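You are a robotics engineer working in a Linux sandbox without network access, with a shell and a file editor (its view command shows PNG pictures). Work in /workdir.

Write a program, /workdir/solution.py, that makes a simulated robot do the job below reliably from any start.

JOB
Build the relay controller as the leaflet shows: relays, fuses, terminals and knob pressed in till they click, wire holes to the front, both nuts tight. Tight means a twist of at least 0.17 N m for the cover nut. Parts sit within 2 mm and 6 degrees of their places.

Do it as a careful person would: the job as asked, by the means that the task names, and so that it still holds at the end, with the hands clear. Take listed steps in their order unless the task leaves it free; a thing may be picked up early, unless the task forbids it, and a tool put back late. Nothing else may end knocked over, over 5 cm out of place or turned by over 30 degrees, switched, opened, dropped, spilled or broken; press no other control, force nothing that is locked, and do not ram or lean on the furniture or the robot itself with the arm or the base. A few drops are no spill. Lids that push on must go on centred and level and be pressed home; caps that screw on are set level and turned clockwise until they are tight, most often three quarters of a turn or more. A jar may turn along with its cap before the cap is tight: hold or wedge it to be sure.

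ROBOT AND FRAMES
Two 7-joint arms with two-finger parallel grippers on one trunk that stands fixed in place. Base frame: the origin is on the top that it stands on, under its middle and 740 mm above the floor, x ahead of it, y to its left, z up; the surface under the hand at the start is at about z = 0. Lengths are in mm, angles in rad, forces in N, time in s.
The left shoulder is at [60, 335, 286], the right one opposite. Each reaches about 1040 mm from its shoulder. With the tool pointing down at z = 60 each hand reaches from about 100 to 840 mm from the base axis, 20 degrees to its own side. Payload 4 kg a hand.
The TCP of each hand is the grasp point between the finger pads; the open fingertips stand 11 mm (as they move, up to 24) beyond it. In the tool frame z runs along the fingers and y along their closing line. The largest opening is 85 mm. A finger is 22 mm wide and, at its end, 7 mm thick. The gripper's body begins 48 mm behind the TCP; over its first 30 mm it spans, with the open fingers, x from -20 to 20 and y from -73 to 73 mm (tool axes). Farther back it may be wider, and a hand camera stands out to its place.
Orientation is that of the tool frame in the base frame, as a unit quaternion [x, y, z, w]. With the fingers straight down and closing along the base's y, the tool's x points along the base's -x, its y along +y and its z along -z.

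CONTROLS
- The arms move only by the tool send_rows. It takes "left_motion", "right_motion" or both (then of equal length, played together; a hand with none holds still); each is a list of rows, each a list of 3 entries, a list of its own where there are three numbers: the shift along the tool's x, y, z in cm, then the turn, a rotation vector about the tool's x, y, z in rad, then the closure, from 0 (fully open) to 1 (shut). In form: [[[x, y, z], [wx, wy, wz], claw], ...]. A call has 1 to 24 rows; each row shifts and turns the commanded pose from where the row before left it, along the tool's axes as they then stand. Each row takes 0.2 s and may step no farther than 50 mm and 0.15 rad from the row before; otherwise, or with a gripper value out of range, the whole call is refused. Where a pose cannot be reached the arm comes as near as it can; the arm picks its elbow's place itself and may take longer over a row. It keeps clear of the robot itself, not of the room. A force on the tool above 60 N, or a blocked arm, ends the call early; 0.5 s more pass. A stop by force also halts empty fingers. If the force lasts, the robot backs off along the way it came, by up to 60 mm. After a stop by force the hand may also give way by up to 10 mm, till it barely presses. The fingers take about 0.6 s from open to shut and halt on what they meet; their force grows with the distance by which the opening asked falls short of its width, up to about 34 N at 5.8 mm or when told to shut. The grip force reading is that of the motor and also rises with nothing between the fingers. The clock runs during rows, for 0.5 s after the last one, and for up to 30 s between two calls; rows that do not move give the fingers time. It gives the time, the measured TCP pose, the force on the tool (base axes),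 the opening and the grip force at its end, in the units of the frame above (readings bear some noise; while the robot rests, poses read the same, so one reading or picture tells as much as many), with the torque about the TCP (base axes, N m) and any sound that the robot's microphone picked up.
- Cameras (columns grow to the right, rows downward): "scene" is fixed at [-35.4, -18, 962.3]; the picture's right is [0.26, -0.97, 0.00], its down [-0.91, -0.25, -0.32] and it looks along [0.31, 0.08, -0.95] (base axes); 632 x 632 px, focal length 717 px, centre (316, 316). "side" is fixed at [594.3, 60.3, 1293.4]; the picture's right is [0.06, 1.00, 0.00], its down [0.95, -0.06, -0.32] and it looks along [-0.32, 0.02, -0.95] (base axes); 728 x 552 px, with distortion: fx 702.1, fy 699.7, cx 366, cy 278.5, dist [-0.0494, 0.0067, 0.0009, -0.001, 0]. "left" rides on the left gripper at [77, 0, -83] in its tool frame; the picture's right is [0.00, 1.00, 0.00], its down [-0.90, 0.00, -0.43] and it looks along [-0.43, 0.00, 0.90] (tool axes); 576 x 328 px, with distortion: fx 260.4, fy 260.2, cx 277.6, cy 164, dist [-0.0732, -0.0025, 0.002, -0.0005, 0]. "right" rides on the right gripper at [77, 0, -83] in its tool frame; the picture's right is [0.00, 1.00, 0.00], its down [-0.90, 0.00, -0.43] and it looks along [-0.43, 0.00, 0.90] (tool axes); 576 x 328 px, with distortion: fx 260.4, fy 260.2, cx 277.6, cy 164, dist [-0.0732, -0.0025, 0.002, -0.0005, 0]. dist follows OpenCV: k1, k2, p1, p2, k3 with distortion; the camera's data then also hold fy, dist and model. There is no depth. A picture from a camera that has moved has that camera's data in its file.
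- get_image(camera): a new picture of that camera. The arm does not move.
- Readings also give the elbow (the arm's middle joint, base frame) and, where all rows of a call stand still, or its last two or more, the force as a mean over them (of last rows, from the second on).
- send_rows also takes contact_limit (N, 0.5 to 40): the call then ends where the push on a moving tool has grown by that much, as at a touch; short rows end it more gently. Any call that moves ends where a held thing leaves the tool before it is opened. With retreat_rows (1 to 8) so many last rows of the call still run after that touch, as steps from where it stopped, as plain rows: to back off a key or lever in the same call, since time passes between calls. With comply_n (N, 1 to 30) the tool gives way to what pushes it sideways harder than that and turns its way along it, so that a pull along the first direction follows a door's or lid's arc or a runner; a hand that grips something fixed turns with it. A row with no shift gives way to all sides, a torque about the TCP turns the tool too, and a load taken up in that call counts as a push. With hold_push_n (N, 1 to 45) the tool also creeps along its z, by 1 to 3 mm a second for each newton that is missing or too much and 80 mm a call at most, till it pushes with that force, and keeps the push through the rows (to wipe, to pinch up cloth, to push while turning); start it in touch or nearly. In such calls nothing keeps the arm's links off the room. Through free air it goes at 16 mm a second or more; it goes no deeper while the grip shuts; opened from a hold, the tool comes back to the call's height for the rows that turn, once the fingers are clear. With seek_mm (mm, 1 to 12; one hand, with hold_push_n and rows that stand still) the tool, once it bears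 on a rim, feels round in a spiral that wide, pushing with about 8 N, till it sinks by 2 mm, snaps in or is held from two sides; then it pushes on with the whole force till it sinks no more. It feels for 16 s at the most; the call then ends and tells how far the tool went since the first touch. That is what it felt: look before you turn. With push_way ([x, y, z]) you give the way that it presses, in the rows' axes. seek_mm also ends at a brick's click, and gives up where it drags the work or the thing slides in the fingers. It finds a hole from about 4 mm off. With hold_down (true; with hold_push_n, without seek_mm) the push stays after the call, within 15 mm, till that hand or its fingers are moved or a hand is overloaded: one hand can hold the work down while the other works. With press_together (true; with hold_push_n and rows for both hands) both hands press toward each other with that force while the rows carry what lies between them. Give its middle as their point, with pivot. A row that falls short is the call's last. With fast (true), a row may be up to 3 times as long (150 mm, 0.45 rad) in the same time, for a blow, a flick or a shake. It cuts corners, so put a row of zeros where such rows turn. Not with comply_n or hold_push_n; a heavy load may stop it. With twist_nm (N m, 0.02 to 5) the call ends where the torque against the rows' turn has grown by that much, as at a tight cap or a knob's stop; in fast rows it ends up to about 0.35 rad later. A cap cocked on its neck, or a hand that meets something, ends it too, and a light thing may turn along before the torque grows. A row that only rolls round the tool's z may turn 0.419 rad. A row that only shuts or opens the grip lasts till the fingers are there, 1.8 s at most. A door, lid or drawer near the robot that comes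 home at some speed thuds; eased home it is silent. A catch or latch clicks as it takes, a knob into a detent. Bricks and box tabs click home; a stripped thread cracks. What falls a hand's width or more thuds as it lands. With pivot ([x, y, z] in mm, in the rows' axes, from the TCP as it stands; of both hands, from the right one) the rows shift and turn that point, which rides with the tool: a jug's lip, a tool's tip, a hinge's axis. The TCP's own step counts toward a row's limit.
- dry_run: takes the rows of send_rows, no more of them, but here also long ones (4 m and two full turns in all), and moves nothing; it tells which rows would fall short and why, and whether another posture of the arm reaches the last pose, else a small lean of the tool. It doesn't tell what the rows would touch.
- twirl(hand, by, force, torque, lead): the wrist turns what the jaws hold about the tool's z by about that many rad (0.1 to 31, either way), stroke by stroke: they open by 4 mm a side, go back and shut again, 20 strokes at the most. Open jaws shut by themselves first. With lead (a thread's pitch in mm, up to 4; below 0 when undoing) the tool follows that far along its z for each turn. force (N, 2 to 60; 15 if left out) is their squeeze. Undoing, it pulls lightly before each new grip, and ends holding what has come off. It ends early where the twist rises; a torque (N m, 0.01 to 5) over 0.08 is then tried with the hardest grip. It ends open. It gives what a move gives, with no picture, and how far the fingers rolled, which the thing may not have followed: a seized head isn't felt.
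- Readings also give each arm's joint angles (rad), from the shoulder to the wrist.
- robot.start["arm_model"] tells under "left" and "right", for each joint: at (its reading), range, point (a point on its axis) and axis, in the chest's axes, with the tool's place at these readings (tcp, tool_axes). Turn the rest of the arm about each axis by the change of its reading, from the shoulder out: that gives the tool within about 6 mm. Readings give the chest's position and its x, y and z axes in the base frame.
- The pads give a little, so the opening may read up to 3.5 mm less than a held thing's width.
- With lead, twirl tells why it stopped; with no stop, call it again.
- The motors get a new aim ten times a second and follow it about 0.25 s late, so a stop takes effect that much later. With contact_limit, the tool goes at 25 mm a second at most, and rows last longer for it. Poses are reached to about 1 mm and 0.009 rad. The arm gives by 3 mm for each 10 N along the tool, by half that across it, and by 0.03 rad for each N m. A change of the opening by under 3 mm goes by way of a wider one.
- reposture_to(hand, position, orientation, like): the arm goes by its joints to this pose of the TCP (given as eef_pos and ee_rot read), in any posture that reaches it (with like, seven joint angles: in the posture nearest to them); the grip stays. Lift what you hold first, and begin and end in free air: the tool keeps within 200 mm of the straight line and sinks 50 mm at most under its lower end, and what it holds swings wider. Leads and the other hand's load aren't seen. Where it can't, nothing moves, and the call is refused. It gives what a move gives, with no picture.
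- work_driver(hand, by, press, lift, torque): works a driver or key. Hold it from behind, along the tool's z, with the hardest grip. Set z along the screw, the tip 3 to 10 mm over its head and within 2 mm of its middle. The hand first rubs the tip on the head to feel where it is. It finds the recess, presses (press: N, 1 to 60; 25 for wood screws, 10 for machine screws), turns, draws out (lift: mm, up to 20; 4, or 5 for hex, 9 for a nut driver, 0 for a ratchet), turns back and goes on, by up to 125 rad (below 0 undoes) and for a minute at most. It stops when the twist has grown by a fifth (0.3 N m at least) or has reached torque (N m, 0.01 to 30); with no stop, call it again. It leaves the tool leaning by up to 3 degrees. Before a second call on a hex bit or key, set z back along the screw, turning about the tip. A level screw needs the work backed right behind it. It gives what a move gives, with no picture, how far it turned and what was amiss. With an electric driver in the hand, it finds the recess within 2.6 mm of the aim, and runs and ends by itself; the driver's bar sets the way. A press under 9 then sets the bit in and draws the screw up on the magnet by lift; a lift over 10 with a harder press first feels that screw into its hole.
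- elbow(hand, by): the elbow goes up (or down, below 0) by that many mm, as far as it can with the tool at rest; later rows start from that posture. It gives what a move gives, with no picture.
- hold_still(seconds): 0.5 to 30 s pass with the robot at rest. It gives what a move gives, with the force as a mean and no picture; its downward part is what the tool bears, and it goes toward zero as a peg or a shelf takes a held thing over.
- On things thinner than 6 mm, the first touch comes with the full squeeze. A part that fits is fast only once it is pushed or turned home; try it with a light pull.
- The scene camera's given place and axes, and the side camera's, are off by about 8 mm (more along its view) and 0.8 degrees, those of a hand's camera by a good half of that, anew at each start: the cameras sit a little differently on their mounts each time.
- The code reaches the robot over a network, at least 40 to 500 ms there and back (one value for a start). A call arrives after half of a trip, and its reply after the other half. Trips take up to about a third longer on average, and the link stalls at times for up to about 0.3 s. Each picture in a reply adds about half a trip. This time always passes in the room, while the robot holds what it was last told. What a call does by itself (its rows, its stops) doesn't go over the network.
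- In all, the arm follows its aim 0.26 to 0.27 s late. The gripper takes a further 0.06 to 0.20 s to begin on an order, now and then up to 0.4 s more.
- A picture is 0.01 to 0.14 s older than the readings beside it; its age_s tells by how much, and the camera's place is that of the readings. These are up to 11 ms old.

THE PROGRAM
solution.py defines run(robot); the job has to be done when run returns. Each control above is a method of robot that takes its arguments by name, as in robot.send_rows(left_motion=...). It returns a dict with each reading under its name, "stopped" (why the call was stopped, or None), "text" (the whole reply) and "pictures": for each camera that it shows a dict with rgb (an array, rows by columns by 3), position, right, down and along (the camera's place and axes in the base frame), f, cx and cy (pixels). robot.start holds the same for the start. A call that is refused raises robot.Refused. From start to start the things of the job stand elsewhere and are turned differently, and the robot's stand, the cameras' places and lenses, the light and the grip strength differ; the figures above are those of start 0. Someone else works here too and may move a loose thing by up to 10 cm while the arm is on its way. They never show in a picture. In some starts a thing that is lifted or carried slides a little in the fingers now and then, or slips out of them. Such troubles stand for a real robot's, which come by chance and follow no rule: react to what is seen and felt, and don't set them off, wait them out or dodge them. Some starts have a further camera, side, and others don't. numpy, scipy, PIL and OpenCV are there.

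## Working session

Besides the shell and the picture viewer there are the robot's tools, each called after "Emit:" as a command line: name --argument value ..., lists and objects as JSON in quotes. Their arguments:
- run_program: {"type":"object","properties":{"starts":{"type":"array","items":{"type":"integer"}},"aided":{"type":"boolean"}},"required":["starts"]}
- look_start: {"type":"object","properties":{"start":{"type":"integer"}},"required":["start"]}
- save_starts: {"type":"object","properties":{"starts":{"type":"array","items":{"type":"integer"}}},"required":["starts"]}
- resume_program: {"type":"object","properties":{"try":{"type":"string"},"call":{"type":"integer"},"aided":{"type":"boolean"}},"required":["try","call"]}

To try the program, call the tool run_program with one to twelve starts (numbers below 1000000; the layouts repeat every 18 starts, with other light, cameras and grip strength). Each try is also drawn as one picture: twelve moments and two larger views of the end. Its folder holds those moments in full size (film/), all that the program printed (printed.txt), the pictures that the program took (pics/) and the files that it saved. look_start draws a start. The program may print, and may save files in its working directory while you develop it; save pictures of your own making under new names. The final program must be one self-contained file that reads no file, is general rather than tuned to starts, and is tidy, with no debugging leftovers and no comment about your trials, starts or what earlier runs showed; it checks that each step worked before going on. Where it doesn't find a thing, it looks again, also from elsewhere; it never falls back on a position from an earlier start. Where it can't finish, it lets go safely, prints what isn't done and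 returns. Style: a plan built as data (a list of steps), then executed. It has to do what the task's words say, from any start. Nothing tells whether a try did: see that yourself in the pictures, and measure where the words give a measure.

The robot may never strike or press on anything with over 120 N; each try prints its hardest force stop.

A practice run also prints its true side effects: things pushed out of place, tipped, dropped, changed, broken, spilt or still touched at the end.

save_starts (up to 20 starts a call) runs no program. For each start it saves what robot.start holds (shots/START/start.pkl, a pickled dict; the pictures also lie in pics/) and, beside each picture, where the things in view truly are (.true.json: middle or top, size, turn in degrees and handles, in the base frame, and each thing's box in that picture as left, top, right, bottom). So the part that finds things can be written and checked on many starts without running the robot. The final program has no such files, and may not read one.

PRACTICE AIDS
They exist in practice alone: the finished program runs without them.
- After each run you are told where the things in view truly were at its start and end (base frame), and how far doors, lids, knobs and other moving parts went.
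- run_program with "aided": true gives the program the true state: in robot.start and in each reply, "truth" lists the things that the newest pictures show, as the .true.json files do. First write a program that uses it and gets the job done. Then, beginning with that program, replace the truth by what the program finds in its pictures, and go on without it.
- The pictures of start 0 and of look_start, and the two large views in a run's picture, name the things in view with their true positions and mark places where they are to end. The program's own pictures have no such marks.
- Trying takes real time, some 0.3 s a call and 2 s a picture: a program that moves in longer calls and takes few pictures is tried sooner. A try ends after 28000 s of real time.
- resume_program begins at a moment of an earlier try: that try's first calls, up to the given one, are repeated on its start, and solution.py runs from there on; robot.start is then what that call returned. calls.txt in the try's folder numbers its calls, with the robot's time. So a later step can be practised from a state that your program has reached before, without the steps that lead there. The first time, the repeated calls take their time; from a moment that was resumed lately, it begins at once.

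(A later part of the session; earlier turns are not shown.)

```bash
cd /workdir; cat src/f_grips.py src/g_plan.py
```

```text
# ---------------------------------------------------------------- how to hold a part

Grip = namedtuple("Grip", "pose width cost")  # pose: of the tool, in the part's frame
Carry = namedtuple("Carry", "cost hand grip taking leaving")  # with the stances at both ends
Stance = namedtuple("Stance", "cost pose opening lift")  # pose: of the part; lift: how far above it the hand must stop

# The blocks by which a part may be held: the block's frame, its size and the closing directions (degrees).
HOLDS = {kind: [(frame((0, 0, size[2] / 2)), size, (0,) if kind in ROUND else (0, 90, 180, 270) if kind in WIRE_HOLES else (0, 90))]
         for kind, size in SIZES.items()}
HOLDS["nut"] = [(frame((0, 0, 8.75)), (24, 24, 10.5), (0,))]
HOLDS["cover"] = [(frame((0, 0, 43)), (45, 60, 30), (90, 270))]
HOLDS["board"] = [(frame((x, y, SOCKET_TOP / 2)), (SIZES[kind][0] + 4.7, SIZES[kind][1] + 4.7, SOCKET_TOP), (0, 90, 180, 270))
                  for kind, places in SOCKETS.items() for x, y in places]
for kind in ROUND:  # one that lies on its side may also be held by its two ends
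    HOLDS[kind].append((frame((0, 0, SIZES[kind][2] / 2), turn(np.pi / 2 * Y)), SIZES[kind][::-1], (90, 270)))

ASIDES = (0, -4, 4, -7, 7, -10, 10, -13, 13, -16, 16)  # of the block's middle from that of the pads


@lru_cache(None)
def grips_of(kind):
    """The grips on a part, the surest first; those that its symmetry repeats are left out."""
    leans = (0, 10, 20, 32, 39, 45, 51, 58) + (75, 90, 110, 135, 160, 180) * (kind in SMALL and kind != "spacer")
    grips = []
    for block, (dx, dy, dz), yaws in HOLDS[kind]:
        for yaw in yaws:
            width, breadth = (dx, dy) if yaw % 180 else (dy, dx)
            on_line = kind in ROUND and not yaw
            face = np.array([(x, 0, z) for x in ([0] if on_line else np.arange(0.5 - breadth / 2, breadth / 2))
                             for z in np.arange(0.25 - dz / 2, dz / 2, 0.5)])
            for lean in rad(np.unique(leans + tuple(-lean for lean in leans))) if block[2, 2] > 0.5 else (0,):
                R = downward(0, lean)
                x, _, z = (face @ R).T
                for aside in ASIDES[:11 if abs(lean) > 0.5 and kind in SMALL else 1 if kind == "nut" else 5]:
                    for depth in np.arange(-8, max(z) + 1, 1.0 if kind in ROUND else 2.0):
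                        touch = ((abs(x - aside) <= 11) & (z <= depth)).sum() / 2
                        touch = touch if on_line else np.sqrt(touch)
                        cost = 0.25 * max(0, {"cover": 20, "nut": 10.5}.get(kind, 13) - touch)
                        cost += 0.04 * abs(aside) + 0.02 * max(depth, 0) + 1.5 * min(abs(lean), 1) + 0.025 * norm(block[:2, 3])
                        tool = level((0, 0, 0), rad(yaw)) @ frame(R=R) @ frame((aside, 0, depth - fingertip(width)))
                        if touch >= 6:
                            grips.append(Grip(block @ tool, width, cost))
    return sorted(grips, key=lambda grip: grip.cost)


def likenesses(kind, T):
    """The poses that look the same as T."""
    spins = np.arange(0, 360, 15 if kind in ROUND else 360 if kind in (*WIRE_HOLES, "board", "cover") else 180)
    poses = [T @ level((0, 0, 0), spin) for spin in rad(spins)]
    flip = frame((0, 0, SIZES[kind][2]), turn(np.pi * X))
    return poses + [pose @ flip for pose in poses if kind == "spacer"]


class Site:
    """A place where a part is taken or left, in any of some poses. Gaps are those between pad and part,
    the better first. With leeway the part may be let go that far above its place. Upright: with a plumb tool.
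    The margin is kept beside the fingers; a grip that was planned with it is checked again without."""

    def __init__(self, scene, kind, poses, gaps, margin, without=None, leeway=0.0, upright=False):
        self.poses, self.gaps, self.leeway = np.array(poses), gaps, leeway
        self.steepness = 0.999 if upright else 0.4 + 0.05 * margin
        self.least_room = 1.3 * margin - 0.5
        around = scene.heights([thing for thing in scene.things if thing is not without])
        with_part = around if kind in SMALL else raised(around, apply(poses[0], shape_skin(SHAPES[kind], 0.9)))
        self.tight, self.fair, self.wide = widened(with_part, margin), widened(around, 3), widened(with_part, 3 + 4 * margin)
        self.known = {}

    def with_poses(self, poses, leeway=0.0):
        """Another site for the same part."""
        site = copy.copy(self)
        site.poses, site.leeway = np.array(poses), leeway
        return site

    def admits(self, grips):
        """A quick first test of many grips: is the tool steep enough, and all of it above the ground?"""
        tools, widths = np.array([grip.pose for grip in grips]), np.array([grip.width for grip in grips])
        ground = min(self.fair[cells(self.poses[0, :3, 3] + corners((-20, -20, 0), (20, 20, 0)))].min(), self.poses[0, 2, 3])
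        admitted = np.zeros(len(grips), bool)
        for up in np.unique(self.poses[:, 2].round(3), axis=0):
            rise = up @ tools
            for width in set(widths):
                lowest = (rise[:, :3] @ np.vstack(gripper_solids(width + 10)).T).min(1) + rise[:, 3]
                admitted |= (widths == width) & (rise[:, 2] < -self.steepness) & (lowest + self.leeway > ground)
        return admitted

    def holding(self, T):
        """The pose of this site, at T's height, that a part at T is all but in; None if there is none."""
        S = min(self.poses, key=lambda S: norm((S - T)[:2, 3]) / 3 + gap(S, T)[1] / 0.25)
        near = norm((S - T)[:2, 3]) < 3 and gap(S, T)[1] < 0.25 and abs((S - T)[2, 3]) < 16
        return shifted(S, (T - S)[2, 3] * Z) if near else None

    def room(self, T, opening):
        """Clearance below the gripper, with the least margin to the sides and with a fair one."""
        key = np.round(T * (50, 50, 50, 4)).astype(int).tobytes(), opening
            fingers, body = gripper_skin(round(opening))
            rest = clearance(self.wide, T, body) - 5
            self.known[key] = [min(clearance(heights, T, fingers), rest) for heights in (self.tight, self.fair)]

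    def stance(self, hand, grip, like, limit=np.inf):
        """The best way for this hand to be here with this grip, turned about like a given tool pose;
        None if none costs less than the limit."""
        tools = self.poses @ grip.pose
        tips = np.array([(x, y * (grip.width / 2 + 8), fingertip(grip.width), 1) for x in (-11, 11) for y in (-1, 1)])
        tips = (tools @ tips.T).transpose(0, 2, 1)
        free = (tips[..., 2] + self.leeway > self.tight[cells(tips)]).all(1) & (tools[:, 2, 2] < -self.steepness)
        turned = np.arccos(np.clip(((tools[:, :3, :3] * like[:3, :3]).sum((1, 2)) - 1) / 2, -1, 1))
        costs = 0.6 * np.arccos(np.clip(-tools[:, 2, 2], -1, 1)) + 0.15 * turned
        best = None
        for cost, i in sorted((costs[i] + hand.strain(tools[i]), i) for i in np.flatnonzero(free & (costs < limit))):
            for k, side in enumerate(self.gaps):
                if cost + 0.3 * k < limit:
                    least, fair = self.room(tools[i], grip.width + 2 * side)
                    lift = max(0.0, 1.5 - least) if self.leeway else 0.0
                    total = cost + 0.3 * k + 0.3 * np.clip(3.5 - fair - lift, 0, 4) + 0.2 * lift
                    if least + self.leeway > self.least_room and total < limit:
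                        best, limit = Stance(total, self.poses[i], grip.width + 2 * side, lift), total
        return best


def source_site(scene, thing, margin=1):
    return Site(scene, thing.kind, likenesses(thing.kind, thing.pose), (5, 3), margin, thing)


def choose_carry(hands, kind, source, target, quick=False):
    """The hand and grip that best take a part from source to target; None if there are none.
    A quick search only samples the poorer grips."""
    best, limit, grips = None, np.inf, grips_of(kind)
    grips = list(compress(grips, source.admits(grips) & target.admits(grips)))
    for grip in grips[:150] + grips[150::len(grips) // 150 + 1] if quick else grips:
        if best and grip.cost > (min(limit, best.grip.cost + 0.8) if quick else limit):
            break
        for hand in hands:
            taking = source.stance(hand, grip, hand.at_ease, limit - grip.cost)
            leaving = taking and target.stance(hand, grip, taking.pose @ grip.pose, limit - grip.cost - taking.cost)
            if leaving:
                best = Carry(grip.cost + taking.cost + leaving.cost, hand, grip, taking, leaving)
                limit = best.cost - 0.02
    return best


def choose_stopover(hands, scene, thing, target):
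    """The first of the fewest carries that bring a part to the target by way of free spots,
    at each of which it is gripped anew; None if there is no such way."""
    kind, source, stops = thing.kind, source_site(scene, thing), []

    def square(poses):
        return [T for T in poses if abs(T[2, :3]).max() > 0.999]

    def best_from(site, goals):
        carries = [(rest, choose_carry(hands, kind, site, goal, quick=True)) for rest, goal in goals]
        return min((carry._replace(cost=carry.cost + rest) for rest, carry in carries if carry), key=lambda carry: carry.cost, default=None)

    for spot in scene.free_spots(thing, (thing.middle[1] + target.poses[0, 1, 3]) / 2):
        if kind not in SMALL:
            stops.append(source.with_poses([level(spot + Z, yaw) for yaw in rad(np.arange(0, 360, 15))]))
            continue
        poses = square(resting_poses(kind, spot, True) + resting_poses(kind, spot, False) * (kind in ROUND))
        stops += [source.with_poses(square(S for T in poses if T[2, :3] @ up > 0.9 for S in likenesses(kind, T)))
                  for up in np.unique(np.round([T[2, :3] for T in poses]), axis=0)]
    goals = [(0.0, target)]
    while goals:
        onward = {stop: carry for stop in stops if (carry := best_from(stop, goals))}
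        exact = [(carry.cost, stop.with_poses(likenesses(kind, carry.taking.pose), leeway=4)) for stop, carry in onward.items()]
        goals = [(carry.cost + 2, stop.with_poses(stop.poses, leeway=4)) for stop, carry in onward.items()]
        changed = [(cost, goal) for cost, goal in goals
                   if goal.poses[0, 2, :3] @ thing.pose[2, :3] < 0.9 or gap(goal.poses[0], thing.pose)[0] > 120]
        carry = best_from(source, exact) or best_from(source, changed)
        if carry:
            return carry
        stops = [stop for stop in stops if stop not in onward]
        goals = list({tuple(np.round(goal.poses[0, 2, :3])): (cost, goal) for cost, goal in sorted(goals, key=lambda goal: -goal[0])}.values())
    return None


def choose_drag(hands, scene, thing):
    """The hand, its pose on top of a part, and the shift that takes the part farthest from all obstacles; or None."""
    heights = scene.heights([other for other in scene.things if other is not thing])
    points, fingers = apply(thing.pose, shape_skin(thing.shape, 3)), np.vstack(gripper_skin(0))
    room = cv2.distanceTransform((heights < points[:, 2].min() + 4).astype(np.uint8), cv2.DIST_L2, 3)
    above, wide = np.r_[thing.middle[:2], points[:, 2].max() + fingertip(0)], widened(heights, 2)

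    def snagged(by):
        return (points[:, 2] + 2.5 < heights[cells(points + by)]).sum()

    drags = []
    for hand in hands:
        for T in (frame(above, downward(yaw)) for yaw in rad(np.arange(0, 360, 30))):
            for way in (turn(yaw * Z) @ X for yaw in rad(np.arange(0, 360, 15)) if hand.strain(T) < 2):
                for by in np.outer(np.arange(0, 56, 3), way):
                    if snagged(by) > snagged(0 * by) + 2 or clearance(wide, shifted(T, by), fingers) < 1:
                        break
                    drags.append((min(room[cells(thing.middle + by)], 35) - 0.1 * norm(by) - 3 * hand.strain(T), hand, T, by))
    return max((drag for drag in drags if norm(drag[3]) > 5), key=lambda drag: drag[0], default=(None,))[1:]


# ---------------------------------------------------------------- the plan

# place: where the part's origin ends in the plate's frame; entry: the height at which it first meets its guide.
Step = namedtuple("Step", "action kind place entry")

BOARD_TOP = 13.6
PLUGGED = BOARD_TOP + 5.8

PLAN = [
    *(Step("slip on", "spacer", (x, y, 0.0), PIN_TOP) for x, y in PINS),
    Step("lower over studs", "board", (0, 0, BOARD_TOP), STUD_TOP + 1.6),
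    *(Step("click in", kind, (x, y, PLUGGED), BOARD_TOP + SOCKET_TOP + 4) for kind, places in SOCKETS.items() for x, y in places),
    Step("lower over studs", "cover", (0, 0, 0.0), STUD_TOP - 10),
    *(Step("screw on", "nut", (x, y, 58.0), STUD_TOP) for x, y in STUDS),
    Step("click in", "knob", (*SHAFT, 60.0), BOARD_TOP + SHAFT_TOP),
]
```

```bash
cd /workdir; cat src/h_job.py | head -300
```

```text
# ---------------------------------------------------------------- looking

SLIDING = np.array([0.01, 0.01, 0.01, 5, 0.1, 5])  # how a small part may move between the pads, in the tool's axes
SWINGING = np.array([0.01, 0.2, 0.01, 5, 0.1, 5])
OVERVIEW = ((300, 330), (470, 320), (470, 90), (300, 10), (390, 200))
CLOSER_LOOKS = ((250, 130), (430, 420), (320, 470), (560, 250), (400, -40))


def aimed_at(point, R, distance):
    """The tool pose with this orientation whose camera has the point in its middle, so far away."""
    return frame(point - R @ (distance * MOUNT[:3, 2] + MOUNT[:3, 3]), R)


class Lookout:
    """Keeps the scene up to date with the hand cameras."""

    def __init__(self, hands, scene):
        self.hands, self.scene = hands, scene
        self.surveys = 0
        self.phantoms = []  # where a closer look or the fingers have found nothing

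    def look_from(self, hand, T):
        hand.go(T)
        return hand.look()

    def raised_clear(self, hand, poses):
        """Those of the poses that the arm can take, raised as far as the things below demand."""
        heights, body = widened(self.scene.heights(), 8), hand.body()
        poses = [shifted(T, max(0, 15 - clearance(heights, T, body)) * Z) for T in poses]
        return [T for T in poses if hand.strain(T) < np.inf]

    def looks(self, hand, poses, enough=np.inf):
        """Pictures from those of these poses that the arm gets to."""
        views = []
        for T in self.raised_clear(hand, poses):
            if len(views) < enough:
                with suppress(Blocked):
                    views.append(self.look_from(hand, T))
        return views

    def overviews(self, spots, height):
        """Pictures of each hand's half of the table, from slightly different places at each survey."""
        aside = 14 * np.sin(self.surveys * np.array([2.4, 1.3, 0]))
        return [view for hand in self.hands for view in self.looks(hand, [
            frame(aside + (x, y * hand.outward, height), downward(np.pi / 2 * hand.outward, rad(12))) for x, y in spots])]

    def round_the_plate(self, hand, distance):
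        return self.looks(hand, [aimed_at(self.scene.plate[:3, 3], downward(rad(yaw) * hand.outward, rad(lean)), distance)
                                 for yaw, lean in ((40, 14), (120, -12), (210, -10), (150, 12), (70, -12), (0, 12))])

    def side_views(self, hand, thing, R, count):
        """Pictures of a thing from beside a tool orientation; they show a terminal's wire holes if they can."""
        R = swing(R[:, 2], -Z) @ R
        distance = 175 if thing.kind in SMALL else 250
        options = [aimed_at(thing.middle, turn(rad(yaw) * Z) @ turn(rad(roll) * R[:, 0]) @ R, distance)
                   for yaw, roll in ((60, 0), (-60, 0), (0, 22), (0, -22), (110, 0), (-110, 0), (180, 0))]
        front = thing.pose[:3, 0] * (thing.kind in WIRE_HOLES)
        return self.looks(hand, sorted(self.raised_clear(hand, options), key=lambda T: (
            hand.strain(T) + T[2, 3] / 100 - 3 * T[:3, 2] @ front + 0.1 * gap(T, frame(R=R))[1])), count)

    def calibrate(self, hand):
        """Learns how the camera sits on the hand from pictures of the bare plate taken from all round."""
        shape, hand.lens.mount = SHAPES["plate"], MOUNT
        seen = [(view, see_plate(view, shape)) for view in self.round_the_plate(hand, 215)]
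        seen = [(view, plate.pose) for view, plate in seen if plate and gap(plate.pose, self.scene.plate)[0] < 35]
        if len(seen) < 4:
            raise Trouble("the plate is not seen from enough sides")
        views, poses = zip(*seen)
        plate = calibrate(hand.lens, views, shape, poses, PLATE_TOP)
        log("calibrated", hand.side, len(views), ps(plate), support(views, shape, plate), (inv(MOUNT) @ hand.lens.mount)[:3, 3], np.degrees(turn_vector(inv(MOUNT) @ hand.lens.mount)), hand.lens.offset)  # DBG
        if support(views, shape, plate) < 0.7:
            hand.lens.mount = MOUNT
            raise Trouble("the pictures of the plate do not agree")
        self.scene.plate, hand.lens.doubt = plate, 4
        return list(views)

    def find_controller(self, views):
        """Looks for the controller anywhere on the table; False if it is not seen."""
        scene = self.scene
        seen = [see_plate(view, scene.build) for view in views]
        seen += [see_large(view, "cover") for view in views if any(kind == "cover" for kind, _ in scene.fitted)]
        plate = best_of(seen)
        if plate:
            scene.plate = level((*plate.pose[:2, 3], PLATE_TOP), yaw_of(plate.pose))
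        return bool(plate)

    def measure_controller(self, views):
        """Brings the controller's pose up to date; False if it is not seen where it was."""
        scene = self.scene
        guesses = [scene.plate @ level((0, 0, 0), yaw) for yaw in (-0.03, 0, 0.03)]
        poses = [fit(views, scene.build, T, LYING) for T in (scene.plate, match(views, scene.build, None, guesses, 7)[0][1])]
        borne, T = max(((support(views, scene.build, T), T) for T in poses), key=lambda entry: entry[0])
        log("controller", ps(T), "%.2f" % borne)  # DBG
        scene.plate = T if borne > 0.45 else scene.plate
        return borne > 0.45

    def set_up(self, views):
        """Finds the plate, maps the ground and calibrates both cameras; gives the pictures that this takes."""
        if not self.find_controller(views):
            raise Trouble("the plate is not in sight")
        for hand in self.hands:
            hand.lens.balance_on([view for view in views if view.lens is hand.lens], self.scene.plate)
        self.scene.map_ground(views)
        return [view for hand in self.hands[::-1] for view in self.calibrate(hand)]

    def survey(self, steps, thorough=False):
        """Finds the controller and the parts for the first of these steps afresh; if thorough, those for all."""
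        scene, close, wanted = self.scene, [], [step.kind for step in steps]
        views = self.overviews(OVERVIEW, 290) + (self.overviews(CLOSER_LOOKS, 220) if thorough else [])
        self.surveys += 1
        if not scene.mapped:
            close = self.set_up(views)
        elif not self.measure_controller(views) and self.find_controller(views):
            self.measure_controller(views)
        small = [kind for kind in wanted if kind in SMALL and (kind == wanted[0] or thorough or not scene.mapped)]
        before, scene.things = scene.things, [thing for thing in scene.things if thing.kind in SMALL and thing.kind not in small]
        for kind in [kind for kind in wanted if kind not in SMALL]:
            guesses = [old.pose for old in before if old.kind == kind] + [scene.plate @ frame(steps[0].place)] * (kind == wanted[0])
            thing = scene.sight_large(views, kind, guesses)
            if not thing and not thorough:
                views, thorough = views + self.overviews(CLOSER_LOOKS, 220), True
                thing = scene.sight_large(views, kind)
            scene.things += filter(None, [thing])
        if not scene.mapped:
            scene.map_ground(views)
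            scene.mapped = True
        self.enter(scene.sight(views + close, small), small)
        self.look_further(steps[0], small, views + close)
        for thing in scene.things: log("seen", thing.kind, "%.2f" % thing.score, thing.middle, ps(thing.pose), "askew" * thing.askew)  # DBG

    def real(self, kind):
        return [thing for thing in self.scene.all_of(kind) if all(norm(thing.middle - spot) > 12 for spot in self.phantoms)]

    def lacks(self, kind, wanted):
        return len(self.real(kind)) < wanted.count(kind)

    def look_further(self, step, wanted, views):
        """Looks for a missing small part in its place, around the controller, and lying askew on anything."""
        scene, kind = self.scene, step.kind
        if self.lacks(kind, wanted):
            close = self.round_the_plate(self.hands[self.surveys % 2], 200)
            self.measure_controller(close)
            self.enter(filter(None, [scene.sight_in_place(close, kind, step.place)]), wanted)
            self.enter(scene.sight(close, [kind]), wanted)
            if self.lacks(kind, wanted):
                self.enter(filter(None, [scene.search(views + close, kind)]), wanted)

    def enter(self, things, wanted):
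        """Adds new things to the scene, doubtful ones only while some of their kind are missing."""
        for thing in things:
            if thing.score > 0.6 or self.lacks(thing.kind, wanted):
                self.scene.things.append(thing)

    def find_again(self, hand, thing, views):
        """Brings a thing's entry up to date with this hand's new pictures."""
        scene = self.scene
        scene.things.remove(thing)
        if thing.kind in SMALL:
            seen = scene.sight(views, [thing.kind], thing.middle, 130, 0.75)
            new = max(seen, key=lambda new: new.score - norm(new.middle - thing.middle) / 400, default=None)
            if not new or new.score < 0.5 or thing.askew:
                askew = scene.search(views, thing.kind, thing.middle, 18)
                new = best_of([new, askew], scene.least_score)
        else:
            new = scene.sight_large(views, thing.kind, [thing.pose])
        if not new:
            self.phantoms.append(thing.middle)
            raise Trouble(f"the {thing.kind} is no longer where it was")
        log("found", new.kind, "%.2f" % new.score, ps(new.pose), "moved", new.middle - thing.middle, "askew" * new.askew)  # DBG
        scene.things.append(new)
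        if new.kind in BLADES:
            self.orient(hand, new, thing, views)
        return new

    def orient(self, hand, thing, before, views):
        """Settles which way round a plug-in part is; unless it plainly stands upright, it is looked at from all round."""
        pose = min(ways_round(thing), key=lambda T: gap(T, before.pose)[1])
        if not (before.oriented and gap(pose, before.pose)[0] < 8 and gap(pose, before.pose)[1] < 0.3):
            (score, pose), (next_score, _) = self.scene.rank_ways_round(views, thing)[:2]
            if pose[2, 2] < 0.95 or score < next_score + 0.4:
                views = views + self.looks(hand, [aimed_at(thing.middle, downward(yaw, rad(-15)), 170)
                                                  for yaw in rad(np.arange(-30, 300, 60)) * hand.outward])
                pose = self.scene.rank_ways_round(views, thing)[0][1]
        if gap(pose, thing.pose)[1] > 0.1:
            thing.pose = fit(views, thing.shape, pose, FREE if thing.askew else STANDING, (2, 2))
        thing.oriented = True

    def measure_load(self, hand, view):
        """Updates how the load sits in the fingers: it may have slid down or, more rarely, swung between the pads."""
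        load, tool = hand.load, view.tool_pose
        small, colour = load.kind in SMALL, None if load.kind == "spacer" else COLOUR_OF[load.kind]
        views = [view.with_fingers() if small else view]
        down = unit(-(tool + hand.origin.pose @ inv(load.pose))[2, :3] * (1, 0, 1))
        pivot = frame((0, 0, fingertip(hand.width) - 5))

        def best(pitches, slack):
            guesses = [tool @ pivot @ frame(R=turn(rad(pitch) * Y)) @ inv(pivot) @ shifted(load.pose, by * down)
                       for pitch in pitches for by in (0, 3, 6, 9)]
            poses = guesses[:1] + [T for _, T in match(views, load.shape, colour, guesses, 3, tool[:3, [0, 2]].T)[:3]]
            poses = [fit(views, load.shape, T, slack if small else FREE, (3, 3, 2, 2), tool[:3, :3]) for T in poses]
            scores = [score_of(views, load.shape, colour, T) + 0.04 * (T is poses[0]) for T in poses]
            return max(scores), inv(tool) @ poses[int(np.argmax(scores))]

        score, seen = best([0], SLIDING)
        swung_score, swung = best([-7, 7, -14, 14, -22, 22], SWINGING)
        has_swung = swung_score > score + (0.12 if small else 0) and load.kind != "nut"
        log("load", load.kind, "%.2f swung %.2f %.1f" % (score, swung_score, np.degrees(turn_vector(swung @ inv(load.pose))[1])), "SWUNG" * bool(has_swung), end=" ")  # DBG
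        score, seen = (swung_score, swung) if has_swung else (score, seen)
        middle = (0, 0, SIZES[load.kind][2] / 2)
        slide, sight = apply(seen, middle) - apply(load.pose, middle), unit(apply(load.pose, middle) - MOUNT[:3, 3])
        across = unit(np.cross(Y, sight))  # one picture tells little along its line of sight
        log("slide", slide, "across %.2f along %.2f" % (slide @ across, slide @ sight), "turn", np.degrees(turn_vector(seen @ inv(load.pose))))  # DBG
        if score < 0.44:
            return
        if not small:
            load.pose = seen
        elif has_swung:
            load.pose = shifted(seen, -np.clip(slide @ sight, 0, 4) * sight)
        elif abs(slide @ across) > 1.1 and abs(down @ across) > 0.3:
            load.pose = shifted(load.pose, np.clip(slide @ across / (down @ across), -6, 10) * down)

    def confirm(self, hand, step):
        """Checks in a picture that the part of this step is in its place."""
        part = Thing(step.kind, self.scene.plate @ frame(step.place))

        def shown_by(view):
            T = match([view], part.shape, None, [self.scene.plate @ frame(step.place)], 2)[0][1]
            T = fit([view], part.shape, T, LYING / 20, (2, 2))
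            log("confirm", step.kind, "%.2f" % score_of([view], part.shape, None, T))  # DBG
            return score_of([view], part.shape, None, T) > 0.35

        if not shown_by(hand.look()):
            views = self.side_views(hand, part, hand.pose[:3, :3], 3)
            if not (self.measure_controller(views) and any(map(shown_by, views))):
                raise Trouble(f"the {step.kind} is not seen in its place")


# ---------------------------------------------------------------- the job

ATTEMPTS = 8
NUT_TORQUE, NUT_PITCH, NUT_TRAVEL = 0.25, 1.0, 6.0
NUT_HOLD = 30.6  # height of the TCP above a nut's base at which the fingers pass over the knob's shaft


class Job:
    def __init__(self, robot):
        self.scene = Scene()
        self.hands = left, right = [Hand(robot, side, self.scene) for side in ("left", "right")]
        left.other, right.other = right, left
        self.lookout = Lookout(self.hands, self.scene)
        self.clear_views = []  # of the controller, taken before a large part hides it
        self.tried = []  # where parts have been sought for the present step
        self.maybe_there = False  # a part has been on its way to the place of the present step

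    # Taking a part

    def target_site(self, step, margin=1, without=None):
        poses = likenesses(step.kind, self.scene.plate @ frame(step.place))
        return Site(self.scene, step.kind, poses, (3, 2), margin, without, leeway=9.5 * (step.kind == "spacer"), upright=step.kind == "nut")

    def plan_carry(self, thing, target):
        """The carry that takes a thing to its target or towards it, and whether it gets there."""
        if target.holding(thing.pose) is not None:
            thing.pose, thing.askew = target.holding(thing.pose), False
        carry = not thing.askew and choose_carry(self.hands, thing.kind, source_site(self.scene, thing), target)
        return (carry, True) if carry else (choose_stopover(self.hands, self.scene, thing, target), False)

    def choose_part(self, kind):
        """The part to take next: first one that lies on the controller, last one that has given trouble."""
        def merit(thing):
            in_the_way = (abs(apply(inv(self.scene.plate), thing.middle)[:2]) < (58, 87)).all()
            tried = sum(norm(thing.middle - spot) < 15 for spot in self.tried)
            return thing.score + 0.1 * thing.pose[2, 2] + 0.7 * in_the_way - 0.3 * tried

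        if not self.scene.all_of(kind):
            raise Trouble(f"no {kind} is in sight")
        thing = max(self.scene.all_of(kind), key=merit)
        self.tried.append(thing.middle)
        return thing

    def fetch(self, step):
        """Grips a part for this step in a way that suits its place; gives the hand that holds it."""
        thing = self.choose_part(step.kind)
        for _ in range(7):
            carry, direct = self.pick_up(thing, self.target_site(step, without=thing))
            if direct:
                return carry.hand
            carry.hand.lift()
            thing = self.put_down(carry.hand, carry.leaving)
        raise Trouble(f"the {step.kind} cannot be brought into a good grip")

    def feel_for(self, step):
        """Grips a part that an earlier attempt has left in its place unseen; gives the hand that holds it, or None."""
        thing = Thing(step.kind, self.scene.plate @ frame(step.place))
        if not self.maybe_there or any(norm((seen.middle - thing.middle)[:2]) < 20 for seen in self.lookout.real(step.kind)):
            return None
        self.maybe_there = False
        carry = choose_carry(self.hands, step.kind, source_site(self.scene, thing), self.target_site(step))
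```

```bash
cd /workdir; cat src/h_job.py | tail -n +301; cat src/i_run.py
```

```text
        with suppress(Trouble):
            if carry:
                view = self.lookout.look_from(carry.hand, shifted(carry.taking.pose @ carry.grip.pose, 80 * Z))
                before = self.scene.plate
                self.lookout.measure_controller([view])
                self.take(carry.hand, thing, carry.grip, carry.taking._replace(pose=self.scene.plate @ inv(before) @ carry.taking.pose))
                return carry.hand
        return None

    def pick_up(self, thing, target):
        """Looks at a thing from close by until it is sure how to take it, and grips it."""
        scene, lookout = self.scene, self.lookout
        carry, direct = self.plan_carry(thing, target)
        views = []
        for _ in range(7):
            hand = carry.hand if carry else self.hands[int(thing.middle[1] < 0)]
            T = carry.taking.pose @ carry.grip.pose if carry else frame(thing.middle, hand.at_ease[:3, :3])
            log("carry", direct, hand.side, carry and "%.2f %s w%.0f c%.2f" % (carry.cost, pt(carry.grip.pose), *carry.grip[1:]), "at", pt(T), "to", carry and pt(carry.leaving.pose @ carry.grip.pose))  # DBG
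            hover = shifted(T, (max(solid[:, 2].max() for solid in thing.solids()) + 50 - T[2, 3]) * Z)
            if views and not carry:
                self.drag_clear(thing)
                raise Trouble(f"no grip on the {thing.kind} was free")
            if views and gap(hover, hand.pose)[0] < 20 and gap(hover, hand.pose)[1] < 0.4:
                self.take(hand, thing, carry.grip, carry.taking)
                scene.things.remove(thing)
                return carry, direct
            hand.claw = 0.0
            if carry and thing.kind not in SMALL:
                R = (carry.leaving.pose @ carry.grip.pose)[:3, :3]
                self.clear_views = lookout.looks(hand, [aimed_at(scene.plate[:3, 3] + 25 * Z, R, 200)])
            plain = carry and T[2, 2] < -0.9 and not thing.askew
            views = lookout.side_views(hand, thing, T[:3, :3], 1 if plain else 2)
            try:
                views += [lookout.look_from(hand, hover)] if carry or not views else []
            except Blocked:
                (carry, direct), views = self.plan_carry(thing, target), []
                continue
            before, thing = thing, lookout.find_again(hand, thing, views)
            same = carry and norm(thing.middle - before.middle) < 5 and not (direct and thing.askew)
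            kept = same and target.holding(thing.pose) is None and source_site(scene, thing, 0).stance(hand, carry.grip, T)
            if kept and kept.cost < carry.taking.cost + 1 and gap(kept.pose @ carry.grip.pose, T)[1] < 0.2:
                carry = carry._replace(taking=kept)
            else:
                carry, direct = self.plan_carry(thing, target)
        raise Trouble(f"the {thing.kind} cannot be reached")

    def drag_clear(self, thing):
        """Draws a small part that is hemmed in towards the open, under the light push of the shut fingertips."""
        drag = thing.kind in SMALL and choose_drag(self.hands, self.scene, thing)
        if drag:
            hand, T, way = drag
            log("drag", hand.side, pt(T), way)  # DBG
            hand.claw = 1.0
            hand.go(shifted(T, 20 * Z))
            hand.settle(shifted(T, 20 * Z), 0.8)
            if not hand.lower_to(T[2, 3] - 6, 2, 3):
                hand.move(shifted(hand.aim, way), 2.5, hold_push_n=3)
            hand.aim = hand.pose
            hand.shift(45 * Z, 12)

    def take(self, hand, thing, grip, stance):
        T = stance.pose @ grip.pose
        above = shifted(T, (min(14.0, SIZES[thing.kind][2]) + 4) * Z)
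        hand.claw, hand.aim = 1 - stance.opening / OPEN, hand.pose
        hand.move(frame((*T[:2, 3], hand.aim[2, 3]), T[:3, :3]))
        free = hand.move(above, 12, contact_limit=8)
        if free:
            hand.settle(above, 0.9)
            free = hand.lower_to(T[2, 3], 6) or hand.pose[2, 3] < T[2, 3] + 1.5
        if free:
            hand.settle(T, 0.9)
            hand.open_to(0)
        if not free or abs(hand.width - grip.width) > 2.5:
            hand.let_go(max(stance.opening, hand.width + 6))
            hand.shun(T)
            self.lookout.phantoms.append(thing.middle)
            raise Trouble(f"the fingers missed the {thing.kind}")
        planned = inv(grip.pose)
        hand.load = Thing(thing.kind, shifted(planned, (inv(hand.pose) @ stance.pose - planned)[:3, 3] * (1, 0, 1)))
        hand.held_width, hand.origin = hand.width, stance

    def put_down(self, hand, stance):
        """Sets the load down at a stance; gives it as a loose thing."""
        load = hand.load
        T = stance.pose @ inv(load.pose)
        self.lookout.measure_load(hand, self.lookout.look_from(hand, shifted(T, 50 * Z)))
        T = shifted(T, (stance.pose - T @ load.pose)[:3, 3])
        if hand.move(shifted(T, 14 * Z), 10, contact_limit=4):
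            hand.settle(shifted(T, 14 * Z), 0.6)
            hand.lower_to(T[2, 3] - 4, 3, 2)
        hand.let_go(stance.opening)
        self.scene.things.append(Thing(load.kind, stance.pose, oriented=True))
        return self.scene.things[-1]

    # Fitting it

    def stance_for(self, hand, step):
        grip = Grip(inv(hand.load.pose), hand.held_width, 0)
        stance = self.target_site(step).stance(hand, grip, hand.pose) or self.target_site(step, 0).stance(hand, grip, hand.pose)
        if not stance:
            raise Trouble(f"the {step.kind} cannot be fitted the way it is held")
        return stance

    def approach(self, hand, step, stance):
        """Brings the load to just above its guide, led by a picture of both; gives the tool's final pose and stance."""
        scene, load = self.scene, hand.load
        goal = inv(scene.plate) @ stance.pose
        high, rise = max(step.entry + 22, STUD_TOP + 14) - step.place[2], step.entry + 8 - step.place[2]
        view = self.lookout.look_from(hand, shifted(stance.pose @ inv(load.pose), high * Z))
        before = load.pose
        self.lookout.measure_load(hand, view)
        views = [view.without(solids_of(load.shape, view.tool_pose @ load.pose), 3)] + self.clear_views * (step.kind not in SMALL)
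        if not self.lookout.measure_controller(views):
            raise Trouble("the controller is not where it was")
        if gap(before, load.pose)[1] > rad(5):
            stance = self.stance_for(hand, step)
            goal = inv(scene.plate) @ stance.pose
        T = scene.plate @ goal @ inv(load.pose)
        hand.move(shifted(T, high * Z))
        if not hand.move(shifted(T, rise * Z), 10, contact_limit=5):
            hand.move(shifted(T, high * Z))
            hand.check_load()
            raise Trouble(f"the {step.kind} has met something on its way down")
        hand.settle(shifted(T, rise * Z), 0.5, apply(load.pose, [(0, 0, 0)] if step.kind in SMALL else [(*stud, 0) for stud in STUDS]))
        hand.check_load()
        return T, stance

    def above(self, hand, T):
        """How far the tool is above a pose."""
        log("  short of the seat by", (hand.pose - T)[:3, 3], "turned", np.degrees(turn_vector(hand.pose @ inv(T))))  # DBG
        hand.check_load()
        return (hand.pose - T)[2, 3]

    def urge(self, hand, T, force, seek):
        """Pushes a part that has stopped short; only if it does not give way is its guide felt for."""
        before = self.above(hand, T)
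        hand.push(force)
        if self.above(hand, T) > before - 2:
            hand.push(force, seek_mm=seek)

    def slip_on(self, hand, T, stance):
        for urged in range(3):
            if urged:
                self.urge(hand, T, 8, 4)
            hand.lower_to(T[2, 3] + stance.lift + 0.5, 4)
            if self.above(hand, T) < max(stance.lift + 1.5, 9.5):
                return True
        return False

    def lower_over_studs(self, hand, T, stance):
        for urged in range(5):
            if urged:
                self.urge(hand, T, 9, 3)
            hand.lower_to(T[2, 3] - 2, 5)
            if self.above(hand, T) < 1.5:
                return True
        return False

    def click_in(self, hand, T, stance):
        """Presses till the part clicks; one that was found in its place may have clicked before."""
        was_in = self.above(hand, T) < 2.5
        hand.sounds = ""
        hand.lower_to(T[2, 3] - 3, 4, 3)
        for force, seek in ((22, {}), (18, {"seek_mm": 3}), (30, {})):
            if self.above(hand, T) < 13 and "snap" not in hand.sounds:
                hand.push(force, 8, **seek)
        return "snap" in hand.sounds and self.above(hand, T) < 7 or was_in

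    def screw_on(self, hand, T, stance):
        hand.lower_to(T[2, 3] - 3, 3, 3)
        for seek in ({}, {"seek_mm": 3}):
            if self.above(hand, T) > (NUT_TRAVEL + 3 if seek else 3):
                hand.push(5, **seek)
        start = self.above(hand, T)
        if start > NUT_TRAVEL + 6:
            return False
        base, hand.load = (hand.pose @ hand.load.pose)[:3, 3] - start * Z, None
        for call in range(8):
            if call or start < 3:
                hand.aim = hand.pose
                hand.open_to(37)
                height = NUT_HOLD + max(1.8, min(start, NUT_TRAVEL) - 1.9 * call)
                hand.move(frame(base + height * Z, swing(hand.aim[:3, 2], -Z) @ hand.aim[:3, :3]))
            hand.command("twirl", hand=hand.side, by=12, force=20, torque=NUT_TORQUE, lead=NUT_PITCH)
            hand.aim = hand.pose
            self.above(hand, T)  # DBG
            if "shut on nothing" in hand.reading["text"]:
                break
            if "rose to the torque" in hand.reading["text"]:
                if self.height_by_touch(hand) < base[2] + SIZES["nut"][2] + 2.5:
                    return True
                hand.move(frame(base + (NUT_HOLD + 4) * Z, hand.aim[:3, :3]), 6, contact_limit=5)
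                hand.command("twirl", hand=hand.side, by=-15, force=30, lead=-NUT_PITCH)
                break
        hand.let_go(40)
        raise Trouble("the nut does not run down its thread")

    def height_by_touch(self, hand):
        """Feels for the top of what stands between the open fingers, and ends above it with open fingers."""
        hand.shift(16 * Z, 8)
        hand.open_to(0)
        hand.lower_to(hand.pose[2, 3] - 20, 3, 2)
        top = hand.pose[2, 3] - fingertip(0)
        log("  top felt at", top - PLATE_TOP)  # DBG
        hand.shift(8 * Z, 8)
        hand.open_to(37)
        return top

    def carry_out(self, step):
        hand = self.feel_for(step) or self.fetch(step)
        fit_it = getattr(self, step.action.replace(" ", "_"))
        in_place = self.target_site(step).holding(hand.pose @ hand.load.pose) is not None
        if not in_place:
            hand.lift()
        self.maybe_there = step.kind in SMALL
        for _ in range(3):
            stance = self.stance_for(hand, step)
            if in_place:
                T, in_place = shifted(hand.pose, (stance.pose - hand.pose @ hand.load.pose)[2, 3] * Z), False
            else:
                T, stance = self.approach(hand, step, stance)
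            if fit_it(hand, T, stance):
                hand.let_go(max(stance.opening, hand.width))
                if step.action == "slip on":  # the other actions are checked by feel and sound
                    self.lookout.confirm(hand, step)
                self.scene.fitted += ((step.kind, step.place),)
                return
            hand.aim = hand.pose
            hand.shift((step.entry + 14 - step.place[2] - self.above(hand, T)) * Z, 5)
        hand.shun(T)
        raise Trouble(f"the {step.kind} does not go into its place")

    def free_hands(self):
        """Puts back what a hand still holds."""
        for hand in self.hands:
            if hand.load:
                with suppress(Trouble):
                    self.put_down(hand, hand.origin)
            if hand.load:
                with suppress(Trouble):
                    hand.unload()

    def complete(self, steps):
        """Tries the first of these steps until it is done, looking at the table afresh after each trouble."""
        step, self.tried, self.maybe_there = steps[0], [], False
        for attempt in range(ATTEMPTS):
            self.scene.least_score = LEAST_SCORE - 0.012 * attempt
            try:
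                if attempt or not self.scene.mapped:
                    self.lookout.survey(steps, attempt in (2, 4, 6))
                self.carry_out(step)
                return True
            except Trouble as trouble:
                print(f"{step.action} {step.kind}: {trouble}")
                log("TROUBLE", step.kind, trouble)  # DBG
                self.free_hands()
        return False

    def withdraw(self):
        for hand in sorted(self.hands, key=lambda hand: hand.pose[2, 3]):
            with suppress(Trouble):
                hand.park()


def run(robot):
    job = Job(robot)
    left = list(PLAN)
    while left and job.complete(left):
        left.pop(0)
    job.withdraw()
    if left:
        print("Not done:", ", ".join(f"{step.action} {step.kind}" for step in left))
    else:
        print("The relay controller is built.")
```

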